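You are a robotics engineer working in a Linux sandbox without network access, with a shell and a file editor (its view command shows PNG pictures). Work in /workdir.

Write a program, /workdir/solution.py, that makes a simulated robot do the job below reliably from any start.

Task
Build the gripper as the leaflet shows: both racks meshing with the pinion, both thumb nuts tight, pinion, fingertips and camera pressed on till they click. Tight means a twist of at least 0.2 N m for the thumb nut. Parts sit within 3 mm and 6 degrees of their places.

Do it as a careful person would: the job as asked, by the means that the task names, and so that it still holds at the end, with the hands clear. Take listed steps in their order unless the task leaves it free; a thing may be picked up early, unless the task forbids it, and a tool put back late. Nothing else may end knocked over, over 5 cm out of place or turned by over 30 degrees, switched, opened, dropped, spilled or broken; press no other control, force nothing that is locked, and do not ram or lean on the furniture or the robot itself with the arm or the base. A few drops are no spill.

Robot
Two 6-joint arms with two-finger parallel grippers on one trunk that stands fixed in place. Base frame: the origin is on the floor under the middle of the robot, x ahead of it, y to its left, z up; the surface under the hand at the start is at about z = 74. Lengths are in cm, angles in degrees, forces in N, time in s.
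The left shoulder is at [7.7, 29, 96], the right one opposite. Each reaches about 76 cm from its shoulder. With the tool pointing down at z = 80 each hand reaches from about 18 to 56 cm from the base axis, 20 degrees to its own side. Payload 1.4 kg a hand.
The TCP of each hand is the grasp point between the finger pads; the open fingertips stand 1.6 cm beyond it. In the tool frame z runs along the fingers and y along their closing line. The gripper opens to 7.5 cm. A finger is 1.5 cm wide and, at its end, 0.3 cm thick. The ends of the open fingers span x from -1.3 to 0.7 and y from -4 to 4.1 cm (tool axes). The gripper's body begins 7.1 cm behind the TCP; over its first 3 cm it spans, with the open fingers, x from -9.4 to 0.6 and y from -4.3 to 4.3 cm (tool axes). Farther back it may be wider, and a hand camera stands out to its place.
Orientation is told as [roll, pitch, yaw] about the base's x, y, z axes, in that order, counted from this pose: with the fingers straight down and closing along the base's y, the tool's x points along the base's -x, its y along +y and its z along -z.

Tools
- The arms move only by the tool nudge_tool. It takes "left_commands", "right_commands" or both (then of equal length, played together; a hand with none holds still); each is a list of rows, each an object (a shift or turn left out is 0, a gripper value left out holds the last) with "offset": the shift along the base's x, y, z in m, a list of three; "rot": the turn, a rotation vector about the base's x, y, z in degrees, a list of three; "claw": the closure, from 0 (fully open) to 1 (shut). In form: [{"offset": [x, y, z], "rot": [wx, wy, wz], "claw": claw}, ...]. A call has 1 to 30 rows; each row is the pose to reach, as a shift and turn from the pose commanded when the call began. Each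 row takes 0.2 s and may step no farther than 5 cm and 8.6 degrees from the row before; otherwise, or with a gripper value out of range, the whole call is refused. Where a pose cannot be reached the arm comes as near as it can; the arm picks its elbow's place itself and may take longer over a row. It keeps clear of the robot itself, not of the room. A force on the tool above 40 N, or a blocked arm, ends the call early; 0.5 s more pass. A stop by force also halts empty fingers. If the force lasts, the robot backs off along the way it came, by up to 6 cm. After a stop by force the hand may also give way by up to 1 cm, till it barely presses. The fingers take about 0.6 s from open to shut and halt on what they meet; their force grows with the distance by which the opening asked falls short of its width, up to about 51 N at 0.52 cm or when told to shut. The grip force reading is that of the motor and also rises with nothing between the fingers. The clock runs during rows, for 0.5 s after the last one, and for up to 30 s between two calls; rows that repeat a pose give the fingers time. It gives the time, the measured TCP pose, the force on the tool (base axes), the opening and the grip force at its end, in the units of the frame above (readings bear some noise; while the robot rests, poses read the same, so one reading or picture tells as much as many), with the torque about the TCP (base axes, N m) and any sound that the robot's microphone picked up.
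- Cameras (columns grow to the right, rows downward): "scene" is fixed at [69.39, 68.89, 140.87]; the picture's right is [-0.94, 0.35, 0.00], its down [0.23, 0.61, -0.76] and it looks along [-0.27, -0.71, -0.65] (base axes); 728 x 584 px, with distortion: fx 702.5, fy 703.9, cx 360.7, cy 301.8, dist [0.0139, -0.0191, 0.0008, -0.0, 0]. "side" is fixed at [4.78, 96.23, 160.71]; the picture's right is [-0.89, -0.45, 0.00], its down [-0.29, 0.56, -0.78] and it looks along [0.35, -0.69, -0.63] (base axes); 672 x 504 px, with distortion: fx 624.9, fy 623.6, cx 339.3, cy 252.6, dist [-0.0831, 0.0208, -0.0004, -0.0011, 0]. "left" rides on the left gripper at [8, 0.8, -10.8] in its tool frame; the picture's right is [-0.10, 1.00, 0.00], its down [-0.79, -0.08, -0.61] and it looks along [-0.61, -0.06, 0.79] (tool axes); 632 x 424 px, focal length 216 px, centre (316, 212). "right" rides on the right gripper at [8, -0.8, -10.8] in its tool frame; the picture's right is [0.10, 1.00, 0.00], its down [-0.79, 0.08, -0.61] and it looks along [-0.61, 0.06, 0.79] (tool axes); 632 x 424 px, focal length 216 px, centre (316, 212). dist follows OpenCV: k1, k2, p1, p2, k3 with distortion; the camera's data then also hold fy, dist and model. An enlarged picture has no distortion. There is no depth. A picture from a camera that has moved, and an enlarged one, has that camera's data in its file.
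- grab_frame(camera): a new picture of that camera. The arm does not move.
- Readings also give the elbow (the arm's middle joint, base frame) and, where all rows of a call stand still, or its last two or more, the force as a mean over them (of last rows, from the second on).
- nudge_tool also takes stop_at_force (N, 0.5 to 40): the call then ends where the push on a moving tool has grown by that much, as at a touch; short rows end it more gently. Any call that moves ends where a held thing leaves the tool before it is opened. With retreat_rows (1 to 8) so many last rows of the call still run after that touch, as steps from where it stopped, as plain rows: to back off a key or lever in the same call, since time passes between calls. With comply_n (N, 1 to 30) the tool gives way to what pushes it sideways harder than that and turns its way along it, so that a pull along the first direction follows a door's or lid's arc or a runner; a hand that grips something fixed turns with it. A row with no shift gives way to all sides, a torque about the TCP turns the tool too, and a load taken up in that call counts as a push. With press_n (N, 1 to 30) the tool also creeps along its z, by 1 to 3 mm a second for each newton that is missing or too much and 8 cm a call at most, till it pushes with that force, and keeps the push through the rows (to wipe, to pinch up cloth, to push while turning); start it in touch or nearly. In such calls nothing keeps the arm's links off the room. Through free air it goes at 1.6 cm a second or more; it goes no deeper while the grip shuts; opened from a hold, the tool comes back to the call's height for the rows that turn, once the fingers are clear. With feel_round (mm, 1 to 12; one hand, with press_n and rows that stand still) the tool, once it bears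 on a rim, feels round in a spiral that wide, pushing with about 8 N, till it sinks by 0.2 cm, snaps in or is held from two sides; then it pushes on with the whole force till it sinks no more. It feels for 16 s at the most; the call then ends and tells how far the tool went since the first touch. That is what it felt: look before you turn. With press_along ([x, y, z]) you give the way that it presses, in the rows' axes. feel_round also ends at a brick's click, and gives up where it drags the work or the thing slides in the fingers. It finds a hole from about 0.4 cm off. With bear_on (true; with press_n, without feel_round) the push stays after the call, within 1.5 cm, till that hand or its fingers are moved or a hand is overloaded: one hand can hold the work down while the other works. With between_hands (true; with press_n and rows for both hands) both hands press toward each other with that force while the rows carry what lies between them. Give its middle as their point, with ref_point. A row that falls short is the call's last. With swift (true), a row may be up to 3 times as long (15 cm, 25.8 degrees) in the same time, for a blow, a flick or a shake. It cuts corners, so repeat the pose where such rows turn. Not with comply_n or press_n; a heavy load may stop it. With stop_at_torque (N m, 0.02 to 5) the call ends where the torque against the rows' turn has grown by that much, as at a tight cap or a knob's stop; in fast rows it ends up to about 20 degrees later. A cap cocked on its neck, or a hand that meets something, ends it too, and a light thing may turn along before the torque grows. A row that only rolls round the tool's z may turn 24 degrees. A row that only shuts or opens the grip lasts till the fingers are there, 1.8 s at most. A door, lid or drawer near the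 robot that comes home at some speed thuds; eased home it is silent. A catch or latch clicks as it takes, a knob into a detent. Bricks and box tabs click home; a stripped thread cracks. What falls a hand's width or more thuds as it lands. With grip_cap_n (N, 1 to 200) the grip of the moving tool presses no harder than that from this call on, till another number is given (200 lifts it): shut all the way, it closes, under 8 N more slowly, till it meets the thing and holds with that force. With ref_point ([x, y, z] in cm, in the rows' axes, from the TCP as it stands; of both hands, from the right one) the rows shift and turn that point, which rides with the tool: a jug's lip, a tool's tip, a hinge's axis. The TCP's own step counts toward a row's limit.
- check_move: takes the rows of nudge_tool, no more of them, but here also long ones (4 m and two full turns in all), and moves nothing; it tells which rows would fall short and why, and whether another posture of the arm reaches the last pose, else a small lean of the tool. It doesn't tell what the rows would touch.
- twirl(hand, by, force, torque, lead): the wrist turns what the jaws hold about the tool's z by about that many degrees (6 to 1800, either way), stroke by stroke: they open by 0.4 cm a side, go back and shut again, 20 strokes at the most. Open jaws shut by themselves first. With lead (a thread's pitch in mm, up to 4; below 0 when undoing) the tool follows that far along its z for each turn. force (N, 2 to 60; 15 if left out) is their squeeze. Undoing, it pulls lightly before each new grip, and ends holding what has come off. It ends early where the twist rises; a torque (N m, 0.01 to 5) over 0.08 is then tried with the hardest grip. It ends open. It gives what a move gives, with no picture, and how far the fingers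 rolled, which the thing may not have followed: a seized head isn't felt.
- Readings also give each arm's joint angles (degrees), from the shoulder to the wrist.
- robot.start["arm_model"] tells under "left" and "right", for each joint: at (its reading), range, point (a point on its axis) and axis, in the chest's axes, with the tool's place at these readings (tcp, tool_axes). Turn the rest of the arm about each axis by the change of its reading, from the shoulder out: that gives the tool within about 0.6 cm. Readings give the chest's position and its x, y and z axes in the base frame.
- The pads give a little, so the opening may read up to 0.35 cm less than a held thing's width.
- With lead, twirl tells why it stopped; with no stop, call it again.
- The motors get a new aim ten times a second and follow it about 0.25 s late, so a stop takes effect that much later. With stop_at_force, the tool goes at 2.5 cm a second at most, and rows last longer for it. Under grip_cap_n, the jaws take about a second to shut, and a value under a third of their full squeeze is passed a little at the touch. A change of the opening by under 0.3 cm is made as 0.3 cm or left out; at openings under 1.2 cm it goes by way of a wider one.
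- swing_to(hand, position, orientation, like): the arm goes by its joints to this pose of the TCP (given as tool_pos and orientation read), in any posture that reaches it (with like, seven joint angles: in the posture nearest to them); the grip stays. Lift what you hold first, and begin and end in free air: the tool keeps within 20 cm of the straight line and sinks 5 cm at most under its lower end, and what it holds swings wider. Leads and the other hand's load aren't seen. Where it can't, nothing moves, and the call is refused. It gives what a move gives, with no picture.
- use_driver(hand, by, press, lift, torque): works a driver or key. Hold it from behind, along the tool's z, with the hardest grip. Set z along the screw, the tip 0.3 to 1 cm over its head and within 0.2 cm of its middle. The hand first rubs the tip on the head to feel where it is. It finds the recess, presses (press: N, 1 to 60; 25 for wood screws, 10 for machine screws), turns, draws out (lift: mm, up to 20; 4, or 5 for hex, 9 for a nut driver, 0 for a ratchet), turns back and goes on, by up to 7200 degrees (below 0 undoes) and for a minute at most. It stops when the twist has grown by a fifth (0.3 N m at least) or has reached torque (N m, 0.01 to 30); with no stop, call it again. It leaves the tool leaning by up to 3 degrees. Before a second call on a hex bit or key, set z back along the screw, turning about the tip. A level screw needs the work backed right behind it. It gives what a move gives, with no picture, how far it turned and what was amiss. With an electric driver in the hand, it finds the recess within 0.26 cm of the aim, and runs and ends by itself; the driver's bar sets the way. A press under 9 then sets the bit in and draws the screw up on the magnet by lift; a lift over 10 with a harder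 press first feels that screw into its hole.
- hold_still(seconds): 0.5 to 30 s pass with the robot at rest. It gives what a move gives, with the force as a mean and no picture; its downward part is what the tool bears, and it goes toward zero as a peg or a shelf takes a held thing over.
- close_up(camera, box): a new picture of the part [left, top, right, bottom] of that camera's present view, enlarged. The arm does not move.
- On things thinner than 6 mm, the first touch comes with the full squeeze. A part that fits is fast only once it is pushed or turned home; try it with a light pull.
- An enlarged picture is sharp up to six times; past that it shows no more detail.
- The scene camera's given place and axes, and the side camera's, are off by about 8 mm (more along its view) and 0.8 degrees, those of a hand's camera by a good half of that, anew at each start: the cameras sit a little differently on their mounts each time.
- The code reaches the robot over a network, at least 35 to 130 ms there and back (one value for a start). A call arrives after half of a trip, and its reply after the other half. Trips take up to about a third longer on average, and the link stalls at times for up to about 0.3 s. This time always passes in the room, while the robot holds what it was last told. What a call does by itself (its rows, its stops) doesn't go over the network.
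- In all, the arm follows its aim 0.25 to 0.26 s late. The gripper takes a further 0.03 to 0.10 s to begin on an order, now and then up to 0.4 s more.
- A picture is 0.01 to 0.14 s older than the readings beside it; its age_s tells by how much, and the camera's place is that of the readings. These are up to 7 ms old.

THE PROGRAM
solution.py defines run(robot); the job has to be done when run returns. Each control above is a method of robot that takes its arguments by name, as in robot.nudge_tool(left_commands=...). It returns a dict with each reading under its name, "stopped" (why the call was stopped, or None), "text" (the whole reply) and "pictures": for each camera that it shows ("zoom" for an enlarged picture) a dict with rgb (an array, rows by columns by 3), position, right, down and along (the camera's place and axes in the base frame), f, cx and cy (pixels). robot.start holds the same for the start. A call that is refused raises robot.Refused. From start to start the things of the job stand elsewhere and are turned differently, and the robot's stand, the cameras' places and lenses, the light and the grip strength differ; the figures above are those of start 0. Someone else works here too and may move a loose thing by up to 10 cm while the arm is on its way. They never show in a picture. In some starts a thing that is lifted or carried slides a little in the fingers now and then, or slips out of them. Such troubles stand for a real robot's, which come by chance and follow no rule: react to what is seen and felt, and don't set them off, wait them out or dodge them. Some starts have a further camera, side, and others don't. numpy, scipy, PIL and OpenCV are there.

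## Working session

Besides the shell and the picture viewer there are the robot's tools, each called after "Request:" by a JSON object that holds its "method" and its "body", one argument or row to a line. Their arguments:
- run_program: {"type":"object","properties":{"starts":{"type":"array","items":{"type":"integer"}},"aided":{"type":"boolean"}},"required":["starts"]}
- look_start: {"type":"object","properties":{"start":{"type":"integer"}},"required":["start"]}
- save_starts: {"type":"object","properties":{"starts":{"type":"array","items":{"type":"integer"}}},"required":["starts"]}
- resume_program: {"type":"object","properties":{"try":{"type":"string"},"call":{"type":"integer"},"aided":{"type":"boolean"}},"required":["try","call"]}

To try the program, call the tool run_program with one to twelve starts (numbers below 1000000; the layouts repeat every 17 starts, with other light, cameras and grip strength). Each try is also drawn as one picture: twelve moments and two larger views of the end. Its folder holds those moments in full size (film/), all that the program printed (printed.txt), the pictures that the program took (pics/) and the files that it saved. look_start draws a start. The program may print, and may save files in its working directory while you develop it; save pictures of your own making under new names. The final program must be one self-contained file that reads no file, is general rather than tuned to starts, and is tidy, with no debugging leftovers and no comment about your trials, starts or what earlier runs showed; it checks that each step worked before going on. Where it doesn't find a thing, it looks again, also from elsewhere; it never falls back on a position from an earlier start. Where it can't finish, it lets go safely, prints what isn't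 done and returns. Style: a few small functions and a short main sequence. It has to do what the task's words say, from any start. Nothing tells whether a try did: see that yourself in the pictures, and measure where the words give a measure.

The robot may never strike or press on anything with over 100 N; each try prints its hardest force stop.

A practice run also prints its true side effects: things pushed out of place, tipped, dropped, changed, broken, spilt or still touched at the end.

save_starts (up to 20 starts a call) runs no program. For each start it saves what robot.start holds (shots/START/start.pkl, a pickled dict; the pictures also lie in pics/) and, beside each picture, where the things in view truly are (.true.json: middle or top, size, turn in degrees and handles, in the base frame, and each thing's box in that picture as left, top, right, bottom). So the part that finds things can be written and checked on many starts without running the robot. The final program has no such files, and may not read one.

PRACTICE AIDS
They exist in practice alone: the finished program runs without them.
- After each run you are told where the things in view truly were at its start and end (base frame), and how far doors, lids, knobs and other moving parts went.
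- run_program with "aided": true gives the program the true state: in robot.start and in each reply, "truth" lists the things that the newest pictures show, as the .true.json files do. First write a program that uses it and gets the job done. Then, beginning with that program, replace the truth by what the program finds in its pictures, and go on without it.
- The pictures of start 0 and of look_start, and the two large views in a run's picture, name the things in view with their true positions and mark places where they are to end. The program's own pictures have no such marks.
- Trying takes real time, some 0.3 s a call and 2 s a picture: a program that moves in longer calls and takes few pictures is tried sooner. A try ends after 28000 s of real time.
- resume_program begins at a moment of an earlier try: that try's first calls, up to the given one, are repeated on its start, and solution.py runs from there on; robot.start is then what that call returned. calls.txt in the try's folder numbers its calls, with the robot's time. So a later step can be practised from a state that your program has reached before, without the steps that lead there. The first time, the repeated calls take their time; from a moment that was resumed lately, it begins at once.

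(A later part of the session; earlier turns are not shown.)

```bash
cd /workdir; wc -l src/*.py
```

```text
  270 src/a_geo.py
  194 src/b_vis.py
  271 src/c_arm.py
  172 src/d_world.py
  396 src/e_find.py
  217 src/f_plan.py
  291 src/g_job.py
 1811 total
```

```bash
cd /workdir; cat src/a_geo.py src/b_vis.py
```

```text
"""Builds the gripper of the leaflet from the parts that lie on the table.

The hand cameras fit edge models of the parts, first to find them, then to line the held part up
with its seat. Lengths are in cm and angles in radians; poses are 4 x 4 matrices.
"""
from collections import Counter
from contextlib import suppress
from functools import cache
from itertools import islice, product

import cv2
import numpy as np
from scipy.optimize import least_squares
from scipy.spatial import ConvexHull
from scipy.spatial.distance import cdist
from scipy.spatial.transform import Rotation

X, Y, Z = np.eye(3)
DEG = np.pi / 180
TABLE = 74.0


class Trouble(Exception):
    """A step did not work out."""


# ---------------------------------------------------------------- poses

def unit(v):
    return v / (np.linalg.norm(v, axis=-1, keepdims=True) + 1e-12)


def pose(at=(0, 0, 0), turn=(0, 0, 0)):
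    """The pose with this position and rotation vector (or rotation matrix)."""
    turn = np.asarray(turn, float)
    T = np.eye(4)
    T[:3, :3] = turn if turn.ndim == 2 else cv2.Rodrigues(turn)[0]
    T[:3, 3] = at
    return T


def spin(degrees, axis=Z):
    return pose(turn=degrees * DEG * axis)


def inv(T):
    return pose(-T[:3, :3].T @ T[:3, 3], T[:3, :3].T)


def apply(T, points):
    return points @ T[:3, :3].T + T[:3, 3]


def rotvec(R):
    return Rotation.from_matrix(R[:3, :3]).as_rotvec()


def change(A, B):
    """Shift and turn from pose A to pose B, in A's axes."""
    D = inv(A) @ B
    return np.r_[D[:3, 3], rotvec(D)]


def error(A, B):
    """Shift and turn from pose A to pose B, in the base axes."""
    return np.r_[B[:3, 3] - A[:3, 3], rotvec(B[:3, :3] @ A[:3, :3].T)]


def raised(T, height):
    return pose(height * Z) @ T


def level(T):
    """The pose turned by the least angle that brings its steepest axis upright."""
    k = np.abs(T[2, :3]).argmax()
    axis = T[:3, k] * np.sign(T[2, k])
    return pose(T[:3, 3], spin(np.arccos(min(axis[2], 1)) / DEG, unit(np.cross(axis, Z)))[:3, :3] @ T[:3, :3])


def turned(axis, angle, v):
    """Vectors v turned about one axis, each by its own angle."""
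    c, s = np.cos(angle)[..., None], np.sin(angle)[..., None]
    return v * c + np.cross(axis, v) * s + axis * (v @ axis)[..., None] * (1 - c)


def angle_about(axis, a, b):
    return np.arctan2(np.cross(a, b) @ axis, (a * b).sum(-1) - (a @ axis) * (b @ axis))


# ---------------------------------------------------------------- shapes of the parts

def rect(x0, x1, y0, y1):
    return np.array([[x0, y0], [x1, y0], [x1, y1], [x0, y1]], float)


def ring(r, n, x=0, y=0):
    a = np.arange(n) * 2 * np.pi / n
    return np.c_[x + r * np.cos(a), y + r * np.sin(a)]


class Shape:
    """A thing as convex solids and as points along its edges.

    A row of `points` holds the centre of the edge's rounding, the edge's direction, the normals of
    its two faces, the rounding's radius, and whether the edge shows only as an outline.
    """

    def __init__(self, step=0.08):
        self.step, self.points, self.solids, self.planes = step, np.zeros((0, 14)), [], []

    def edge(self, a, b, n1, n2, round_=0, outline=False):
        a, b, n1, n2 = (np.array(v, float) for v in (a, b, n1, n2))
        length = np.linalg.norm(b - a)
        spare = 0 if outline else min(round_ + 0.03, length / 4)
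        n = max(1, round((length - 2 * spare) / self.step))
        along = spare + (length - 2 * spare) * (np.arange(n)[:, None] + 0.5) / n
        centres = a + unit(b - a) * along - round_ * (n1 + n2) / (1 + n1 @ n2)
        rest = np.tile(np.r_[unit(b - a), n1, n2, round_, outline], (n, 1))
        self.points = np.vstack([self.points, np.c_[centres, rest]])
        return self

    def rim(self, corners, z, up=1, side=1, round_=0, closed=True):
        """A level polygon of edges; `up` -1 on an underside, `side` -1 round a hole."""
        for a, b in zip(corners if closed else corners[:-1], np.roll(corners, -1, 0)):
            self.edge([*a, z], [*b, z], up * Z, side * unit(np.cross([*(b - a), 0], Z)), round_)
        return self

    def circle(self, r, z, x=0, y=0, up=1, side=1, round_=0):
        n = max(16, round(2 * np.pi * r / self.step))
        out, top = np.c_[ring(1, n), np.zeros(n)], np.tile(up * Z, (n, 1))
        centres = [x, y, z] + out * r - round_ * (top + side * out)
        rows = np.c_[centres, np.cross(Z, out), top, side * out, np.full(n, round_), np.zeros(n)]
        self.points = np.vstack([self.points, rows])
        return self

    def uprights(self, corners, z0, z1, round_=0, outline=False):
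        normals = unit(np.cross(np.c_[np.roll(corners, -1, 0) - corners, np.zeros(len(corners))], Z))
        for p, n1, n2 in zip(corners, np.roll(normals, 1, 0), normals):
            self.edge([*p, z0], [*p, z1], n1, n2, round_, outline)
        return self

    def prism(self, corners, z0, z1):
        return self.hull([[*p, z] for z in (z0, z1) for p in corners])

    def box(self, x0, x1, y0, y1, z0, z1, round_=0, foot=False):
        corners = rect(x0, x1, y0, y1)
        self.rim(corners, z1, round_=round_).uprights(corners, z0, z1, round_)
        cut = 0.6 * round_ * (round_ > 0.07)
        self.hull([[x - dx * np.sign(x - corners[:, 0].mean()), y - dy * np.sign(y - corners[:, 1].mean()), z]
                   for x, y in corners for dx, dy, z in ((0, cut, z0), (cut, 0, z0), (0, cut, z1 - cut), (cut, 0, z1 - cut), (cut, cut, z1))])
        return self.rim(corners, z0, -1, round_=round_) if foot else self

    def rod(self, r, z0, z1, x=0):
        return self.uprights(rect(x - r, x + r, -r, r), z0, z1, r, True).prism(ring(r, 12, x), z0, z1)

    def hull(self, vertices):
        self.solids.append(np.array(vertices, float))
        self.planes.append(np.unique(ConvexHull(vertices).equations.round(5), axis=0))
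        self.vertices = np.vstack(self.solids)
        self.middle = (self.vertices.min(0) + self.vertices.max(0)) / 2
        self.radius = np.linalg.norm(self.vertices - self.middle, axis=1).max()
        return self

    def cloud(self):
        """Points about a centimetre apart that fill the boxes round the solids."""
        return np.vstack([list(product(*(np.linspace(a, b, int(b - a) + 2) for a, b in zip(solid.min(0), solid.max(0)))))
                          for solid in self.solids])

    def distance(self, points):
        """Roughly how far outside the shape these points lie."""
        return np.min([(points @ planes[:, :3].T + planes[:, 3]).max(-1) for planes in self.planes], 0)


def body_shape():
    s = Shape(0.12).box(-6.6, 6.6, -2.9, 2.9, 0, 3.14)
    s.rim(rect(-1.06, 3.06, -1.05, 1.05), 3.14, side=-1).rim(rect(-3.65, 4.42, -2.41, -1.34), 3.14, side=-1)
    s.rim(np.array([[3.65, 2.41], [-4.42, 2.41], [-4.42, 1.34], [3.2, 1.34]]), 3.14, side=-1, closed=False)
    for x in (-5.2, 5.2):
        s.rod(0.295, 3.14, 7.4, x).circle(0.2, 7.5, x)
    return s.box(-1.39, 1.39, -4.8, -2.8, 0, 1.72).box(-0.59, 0.59, -4.2, -3.66, 1.72, 2.82, 0.03)


def servo_shape():
    s = Shape().box(-1, 3, -1, 1, 0, 3.75, 0.06, True).box(-1.7, 3.7, -0.9, 0.9, 2.8, 3.05, 0.03, True)
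    for x, y in product((-1.4, 3.41), (-0.5, 0.5)):
        s.circle(0.205, 3.05, x, y)
    return s.rod(0.66, 3.75, 3.9).circle(0.66, 3.9).rod(0.29, 3.9, 4.33).circle(0.22, 4.4)


def pinion_shape():
    s = Shape(0.06)
    for k, side in product(range(16), (1, -1)):
        flank = np.array([[1.02, -0.158 * side, 0], [1.35, -0.054 * side, 0]])[::side]
        s.rim(apply(spin(22.5 * k), flank)[:, :2], 1.0, closed=False)
    return s.prism(ring(1.35, 16), 0, 1.0).rod(0.38, 1.0, 1.7).circle(0.285, 1.79)


def bearing_shape():
    s = Shape(0.06).rod(1.1, 0.04, 0.64).circle(1.1, 0.64).circle(1.1, 0.04, up=-1)
    return s.circle(0.922, 0.68).circle(0.568, 0.68)


def rack_shape():
    s = Shape().box(-3.2, 3.2, -0.486, 0.486, 0, 2.69, 0.04, True)
    s.box(1.22, 2.36, -0.405, 0.405, 2.6, 4.81, 0.06)
    for x, side in product(-3.007 + 0.4712 * np.arange(11), (1, -1)):
        s.rim(np.array([[x + 0.16 * side, 0.486], [x + 0.042 * side, 0.83]])[::side], 2.69, closed=False)
    return s.prism(rect(-3.15, 1.85, 0.4, 0.8), 1.83, 2.69)


def spacer_shape():
    s = Shape(0.05).rod(0.7, 0, 2.3).circle(0.7, 2.3, round_=0.03).circle(0.7, 0, up=-1, round_=0.03)
    return s.circle(0.33, 2.24, side=-1).circle(0.33, 0.06, up=-1, side=-1)


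def cover_shape():
    s = Shape(0.12).box(-6.6, 6.6, -2.9, 2.9, 0, 0.65, foot=True).circle(1.18, 0.65, side=-1)
    for k in (1, -1):
        s.circle(0.36, 0.65, k * 5.2, side=-1).rim(k * rect(-3.85, -0.55, 1.37, 2.35), 0.65, side=-1)
    return s


def nut_shape():
    s = Shape(0.06).rod(1.25, 0.49, 1.2).circle(1.25, 1.2).circle(1.25, 0.49, up=-1)
    return s.circle(1.15, 1.3).circle(0.32, 1.3, side=-1).prism(ring(0.8, 12), 0, 1.3)


def finger_shape():
    s = Shape().box(-0.95, 0.95, -0.75, 2.76, 0, 1.6, 0.02, True)
    s.rim(rect(-0.635, 0.635, -0.435, 0.435), 1.6, side=-1)
    return s.box(-0.645, 0.645, 0.99, 2.76, 1.5, 3.97, 0.06).box(-0.4, 0.4, 1.085, 2.66, 3.9, 6.0, 0.06)


def tip_shape():
    sleeve = rect(-0.745, 0.745, -1.145, 1.145)
    s = Shape(0.05).rim(sleeve, 0, -1).uprights(sleeve, 0, 2.05).prism(sleeve, 0, 2.05)
    s.rim(sleeve[:2], 2.04, closed=False).rim(sleeve[2:], 2.04, closed=False).rim(rect(-0.43, 0.43, -0.83, 0.83), 0, -1, -1)
    return s.box(-0.745, 0.745, -1.145, 1.145, 2.11, 2.5, 0.17)


def camera_shape():
    sleeve = rect(-1.105, 1.105, -0.8, 0.8)
    s = Shape(0.06).rim(sleeve, 0, -1).uprights(sleeve, 0, 1.15).prism(sleeve, 0, 1.15)
    s.rim(rect(-0.63, 0.63, -0.33, 0.33), 0, -1, -1).box(-1.1, 1.1, -0.795, 0.795, 1.15, 2.6, 0.08)
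    return s.rod(0.585, 2.6, 3.17).circle(0.585, 3.21, round_=0.04)


def jaws_shape(gap):
    """The robot's two fingers in the tool frame."""
    s = Shape(0.1)
    for k in (1, -1):
        def line(xs, thickness=(0, 0, 0)):
            return [np.array([x, k * (gap / 2 + t), z]) for x, t, z in zip(xs, thickness, (1.53, -1.19, -4.3))]
        front, back = line((0.61, 0.66, 0.66)), line((-0.59, -2.57, -4.33))
        outer = line((0.66, 0.64, 0.64), (0.26, 0.76, 2.03))
        for i in (0, 1):
            s.edge(*back[i:i + 2], -k * Y, [-0.8, 0, 0.6]).edge(*front[i:i + 2], -k * Y, X, outline=True)
            s.edge(*outer[i:i + 2], X, unit(np.array([-0.1, k, 0.4])))
            s.hull(front[i:i + 2] + outer[i:i + 2] + back[i:i + 2] + [back[i] + k * 0.25 * Y, back[i + 1] + k * 0.5 * Y])
        s.edge(front[0], back[0], -k * Y, Z).edge(front[0], outer[0], X, Z)
        s.prism(rect(-9.4, 0.7, *sorted((k * gap / 2, k * (gap / 2 + 2.6)))), -7.1, -4.3)
    return s.prism(rect(-9.4, 1.0, -6, 6), -10, -6.4)


SHAPES = dict(body=body_shape(), servo=servo_shape(), pinion=pinion_shape(), bearing=bearing_shape(),
              rack=rack_shape(), spacer=spacer_shape(), cover=cover_shape(), nut=nut_shape(),
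              finger=finger_shape(), tip=tip_shape(), camera=camera_shape())
STANDS = dict(bearing=(1.2, Shape().rod(1.7, -1.2, -0.75).rod(0.6, -0.75, 0).rod(0.35, 0, 0.5)),
              cover=(1.4, Shape().box(-5.4, 5.4, -3.6, 3.6, -1.4, -0.9).box(-4, -2.8, -3.5, 3.5, -0.9, 0)
                     .box(2.8, 4, -3.5, 3.5, -0.9, 0)))
# ---------------------------------------------------------------- fitting shapes to pictures

class Picture:
    """A camera's picture, with the camera's pose in the base frame."""

    def __init__(self, data, camera=None):
        self.rgb = data["rgb"]
        self.f, self.centre = data["f"], np.array([data["cx"], data["cy"]]) - 0.5
        self.size = np.array(self.rgb.shape[1::-1])
        axes = Rotation.from_matrix(np.array([data["right"], data["down"], data["along"]]).T)
        self.camera = pose(data["position"], axes.as_matrix()) if camera is None else camera
        self.smooth = cv2.GaussianBlur(self.rgb.astype(np.float32), (0, 0), 0.8)
        self.blockers, self.maps = [], {}

    def pixels(self, points):
        local = apply(inv(self.camera), points)
        return local[..., :2] / np.maximum(local[..., 2:], 0.1) * self.f + self.centre

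    def on_plane(self, uv, z):
        """Where the rays through these pixels meet the level plane at height z."""
        uv = np.asarray(uv, float)
        rays = np.concatenate([(uv - self.centre) / self.f, np.ones_like(uv[..., :1])], -1) @ self.camera[:3, :3].T
        return self.camera[:3, 3] + rays * (z - self.camera[2, 3]) / np.minimum(rays[..., 2:], -1e-3)

    def hides(self, points, blockers):
        """Which points lie behind one of the (shape, pose, margin) blockers."""
        hidden = np.zeros(len(points), bool)
        for shape, T, margin in blockers:
            start = apply(inv(T), points)
            ray = apply(inv(T), self.camera[:3, 3]) - start
            for planes in shape.planes:
                rate = planes[:, :3] @ ray.T
                t = (margin - planes[:, 3:] - planes[:, :3] @ start.T) / np.where(rate == 0, 1e-9, rate)
                hidden |= np.where(rate < 0, t, 0).max(0) < np.where(rate >= 0, t, 1).min(0)
        return hidden

    def edges(self, shape, T, blockers=(), every=1):
        """The shape's edge points that are in sight: in the base frame, as pixels, and their normals there."""
        E = shape.points[::every]
        centre, along, n1, n2 = E[:, :3], E[:, 3:6], E[:, 6:9], E[:, 9:12]
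        view = unit(apply(inv(T), self.camera[:3, 3]) - centre)
        front1, front2 = (n1 * view).sum(1) > 0, (n2 * view).sum(1) > 0
        grazing = unit(np.cross(along, view))
        grazing *= np.sign((grazing * (n1 + n2)).sum(1))[:, None]
        points = apply(T, centre + E[:, 12:13] * np.where((front1 ^ front2)[:, None], grazing, unit(n1 + n2)))
        uv = self.pixels(points)
        seen = ((front1 ^ front2) | (front1 & front2 & (E[:, 13] == 0))) & ((uv > 3) & (uv < self.size - 4)).all(1)
        seen[seen] = ~self.hides(points[seen], [(shape, T, -0.025), *self.blockers, *blockers])
        points, uv = points[seen], uv[seen]
        d = unit(self.pixels(points + 0.01 * along[seen] @ T[:3, :3].T) - uv)
        return points, uv, np.c_[d[:, 1], -d[:, 0]]

    def steps(self, uv, normals, reach):
        """How far along each normal the likeliest colour step lies, and how much it counts."""
        s = np.arange(-int(reach) - 3, int(reach) + 4.0)
        grid = uv[:, None] + s[:, None] * normals[:, None]
        across = np.c_[-normals[:, 1], normals[:, 0]][:, None]
        profile = sum(cv2.remap(self.smooth, (grid + k * across).astype(np.float32), None, cv2.INTER_LINEAR,
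                                borderMode=cv2.BORDER_REPLICATE) for k in (-1.5, 0, 1.5)) / 3
        slope = np.linalg.norm(profile[:, 2:] - profile[:, :-2], axis=2) / 2
        slope *= np.sqrt(130 / (profile[:, 1:-1].mean((1, 2))[:, None] + 30))
        s, a, b, c = s[2:-2], slope[:, :-2], slope[:, 1:-1], slope[:, 2:]
        merit = np.where((b >= a) & (b > c) & (b > 1.5), b / (b + 6), 0) * np.exp(-0.5 * (s / (0.6 * reach)) ** 2)
        best = np.arange(len(uv)), merit.argmax(1)
        a, b, c = a[best], b[best], c[best]
        fraction = np.clip(0.5 * (a - c) / np.minimum(a - 2 * b + c, -1e-6), -0.5, 0.5)
        return s[best[1]] + fraction, np.where(merit[best] > 0, b / (b + 6), 0)

    def group_edges(self, shapes, T, blockers, every):
        """Like `edges`, for a rigid group of (shape, pose in the group)."""
        placed = [(shape, T @ at, 0.02) for shape, at in shapes]
        found = [self.edges(shape, at, [*blockers, *placed[:i], *placed[i + 1:]], every) for i, (shape, at, _) in enumerate(placed)]
        return (np.vstack(column) for column in zip(*found))

    def misfit(self, shapes, T, blockers, reach):
        """A row for each edge point of the group: how far off it shows, its weight, and how the pose moves it."""
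        points, uv, normals = self.group_edges(shapes, T, blockers, 1 + (reach > 6))
        if not len(points):
            return np.zeros((0, 8))
        local = apply(inv(self.camera), points)
        g = normals * self.f / local[:, 2:]
        g = np.c_[g, -(g * local[:, :2]).sum(1) / local[:, 2]] @ self.camera[:3, :3].T @ T[:3, :3]
        return np.column_stack([*self.steps(uv, normals, reach), g, np.cross(apply(inv(T), points), g)])

    def evidence(self, shape, T, blockers):
        """The length of the shape's edges that the picture bears out, less that of the others."""
        points, uv, normals = self.edges(shape, T, blockers)
        if len(points) < 12:
            return 0.0
        offset, weight = self.steps(uv, normals, 2)
        reach = 2.5 * shape.step
        crowd = (1 - cdist(uv, uv) * apply(inv(self.camera), points)[:, 2] / self.f / reach).clip(0).sum(1)
        return float(((weight * (np.abs(offset) < 1.3) - 0.25) / crowd).sum() * reach)

    def edge_maps(self, scale):
        """How strongly the shrunken picture shows an edge, for each of twelve directions."""
        if scale not in self.maps:
            small = cv2.resize(self.smooth, None, fx=1 / scale, fy=1 / scale, interpolation=cv2.INTER_AREA)
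            small = cv2.GaussianBlur(small, (0, 0), 0.6)
            gain = np.sqrt(130 / (small.mean(2, keepdims=True) + 30))
            gx, gy = (cv2.Sobel(small, -1, k, 1 - k, scale=1 / 8) * gain for k in (1, 0))
            maps = []
            for c, s in ring(1, 24)[:12]:
                g = np.linalg.norm(gx * c + gy * s, axis=2) - 1.5 * np.linalg.norm(gy * c - gx * s, axis=2)
                maps.append(cv2.GaussianBlur((g.clip(0) / (g.clip(0) + 6)).astype(np.float32), (0, 0), 0.8))
            self.maps[scale] = np.array(maps)
        return self.maps[scale]

    def slide(self, shapes, T, reach, blockers=(), level_=False):
        """Shifts the group across the view (or along the table) by up to `reach` to where its edges match best."""
        points, uv, normals = self.group_edges(shapes, T, blockers, 2)
        if len(points) < 8:
            return T, 0.0
        depth = apply(inv(self.camera), points)[:, 2].mean()
        scale = int(np.clip(np.ptp(uv, axis=0).max() / 45, 2, 6))
        r = int(reach * self.f / depth / scale) + 1
        maps = np.pad(self.edge_maps(scale), ((0, 0), (r + 1, r + 1), (r + 1, r + 1)))
        k = np.round(np.arctan2(normals[:, 1], normals[:, 0]) * 12 / np.pi).astype(int) % 12
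        u, v = np.round((uv + 0.5) / scale + 0.5).astype(int).T
        match = np.lib.stride_tricks.sliding_window_view(maps, (2 * r + 1, 2 * r + 1), (1, 2))[k, v, u].mean(0)
        moved = (np.array(np.unravel_index(match.argmax(), match.shape))[::-1] - r) * scale
        middle = points.mean(0)
        if level_:
            shift = self.on_plane(self.pixels(middle) + moved, middle[2]) - middle
        else:
            shift = self.camera[:3, :2] @ moved * depth / self.f
        return pose(shift) @ T, float(match.max())

    def silhouette(self, placed, scale=1):
        """Which pixels of the shrunken picture these (shape, pose, ...) cover."""
        mask = np.zeros(self.size[::-1] // scale, np.uint8)
        for shape, T, *_ in placed:
            for solid in shape.solids:
                corners = (self.pixels(apply(T, solid)) + 0.5) / scale - 0.5
                cv2.fillConvexPoly(mask, cv2.convexHull((corners.clip(-5000, 5000) * 8).astype(np.int32)), 1, shift=3)
        return mask

    def hues(self):
        """How much green there is against red and against blue."""
        logs = np.log(cv2.GaussianBlur(self.smooth, (0, 0), 0.5 + self.f / 1000) + 4)
        return logs[..., 1] - logs[..., 0], logs[..., 1] - logs[..., 2]

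    def mat(self):
        """Which pixels show the green mat."""
        if "mat" not in self.maps:
            against_red, against_blue = self.hues()
            green = self.maps["mat"] = (against_red > 0.13) & (against_blue > 0.04)
            if green.mean() > 0.02:
                bright = self.smooth[..., 1] > 0.22 * np.median(self.smooth[green, 1])
                green &= bright & (against_red > 0.42 * np.median(against_red[green]))
        return self.maps["mat"].astype(np.uint8)

    def on_grid(self, mask, points):
        """The mask's values where these points show in it; 0 outside the picture."""
        return cv2.remap(mask.astype(np.float32), self.pixels(points).clip(-9, 9999).astype(np.float32), None, cv2.INTER_LINEAR)

    def cut_out(self, shapes, T, standing, reach):
        """Shifts the shapes along the table by up to `reach`, to where they cover best what stands out from it."""
        scale = self.size[0] // standing.shape[1]
        mask = self.silhouette([(shape, T) for shape in shapes], scale)
        band = cv2.dilate(mask, np.ones((7, 7), np.uint8)) - mask
        x, y, w, h = cv2.boundingRect(band)
        if mask.sum() < 10 or band.sum() < 10:
            return T, 0.0
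        middle = apply(T, shapes[0].middle)
        r = int(reach * self.f / apply(inv(self.camera), middle)[2] / scale) + 1
        pattern = (mask / mask.sum() - band / band.sum())[y:y + h, x:x + w].astype(np.float32)
        match = cv2.matchTemplate(np.pad(standing, r)[y:y + h + 2 * r, x:x + w + 2 * r], pattern, cv2.TM_CCORR)
        _, best, _, at = cv2.minMaxLoc(match)
        return pose(self.on_plane(self.pixels(middle) + scale * (np.array(at) - r), middle[2]) - middle) @ T, best / 2


def fit(pictures, shapes, T, spread, reach=12, blockers=(), prior=None, axes=None):
    """Refines the pose T of a group whose edges show within `reach` pixels; gives it with a score from 0 to 1.

    `spread` tells how far it may shift and turn from the prior, along the group's or the given axes.
    """
    prior = T if prior is None else prior
    frame = np.kron(np.eye(2), np.eye(3) if axes is None else axes[:3, :3].T @ T[:3, :3])
    stiffness = frame.T @ np.diag(1 / np.square(spread)) @ frame
    for reach in [r for r in (24, 16, 12, 8, 5, 3, 2, 2) if r <= reach]:
        rows = np.vstack([picture.misfit(shapes, T, blockers, reach) for picture in pictures])
        if len(rows) < 12:
            return T, 0.0
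        offset, weight, J, x = rows[:, 0], rows[:, 1], rows[:, 2:], np.zeros(6)
        for width in (reach, 0.6 * reach, 0.4 * reach):
            w = weight / (1 + ((offset - J @ x) / width) ** 2) ** 2 / (1 + 0.3 * reach) ** 2
            x = np.linalg.solve(J.T @ (J * w[:, None]) + stiffness, J.T @ (w * offset) + stiffness @ change(T, prior))
        T = T @ pose(x[:3], x[3:])
    return T, float(np.mean(weight * (np.abs(offset - J @ x) < 1.3)))


def alone(name):
    return [(SHAPES[name], np.eye(4))]
```

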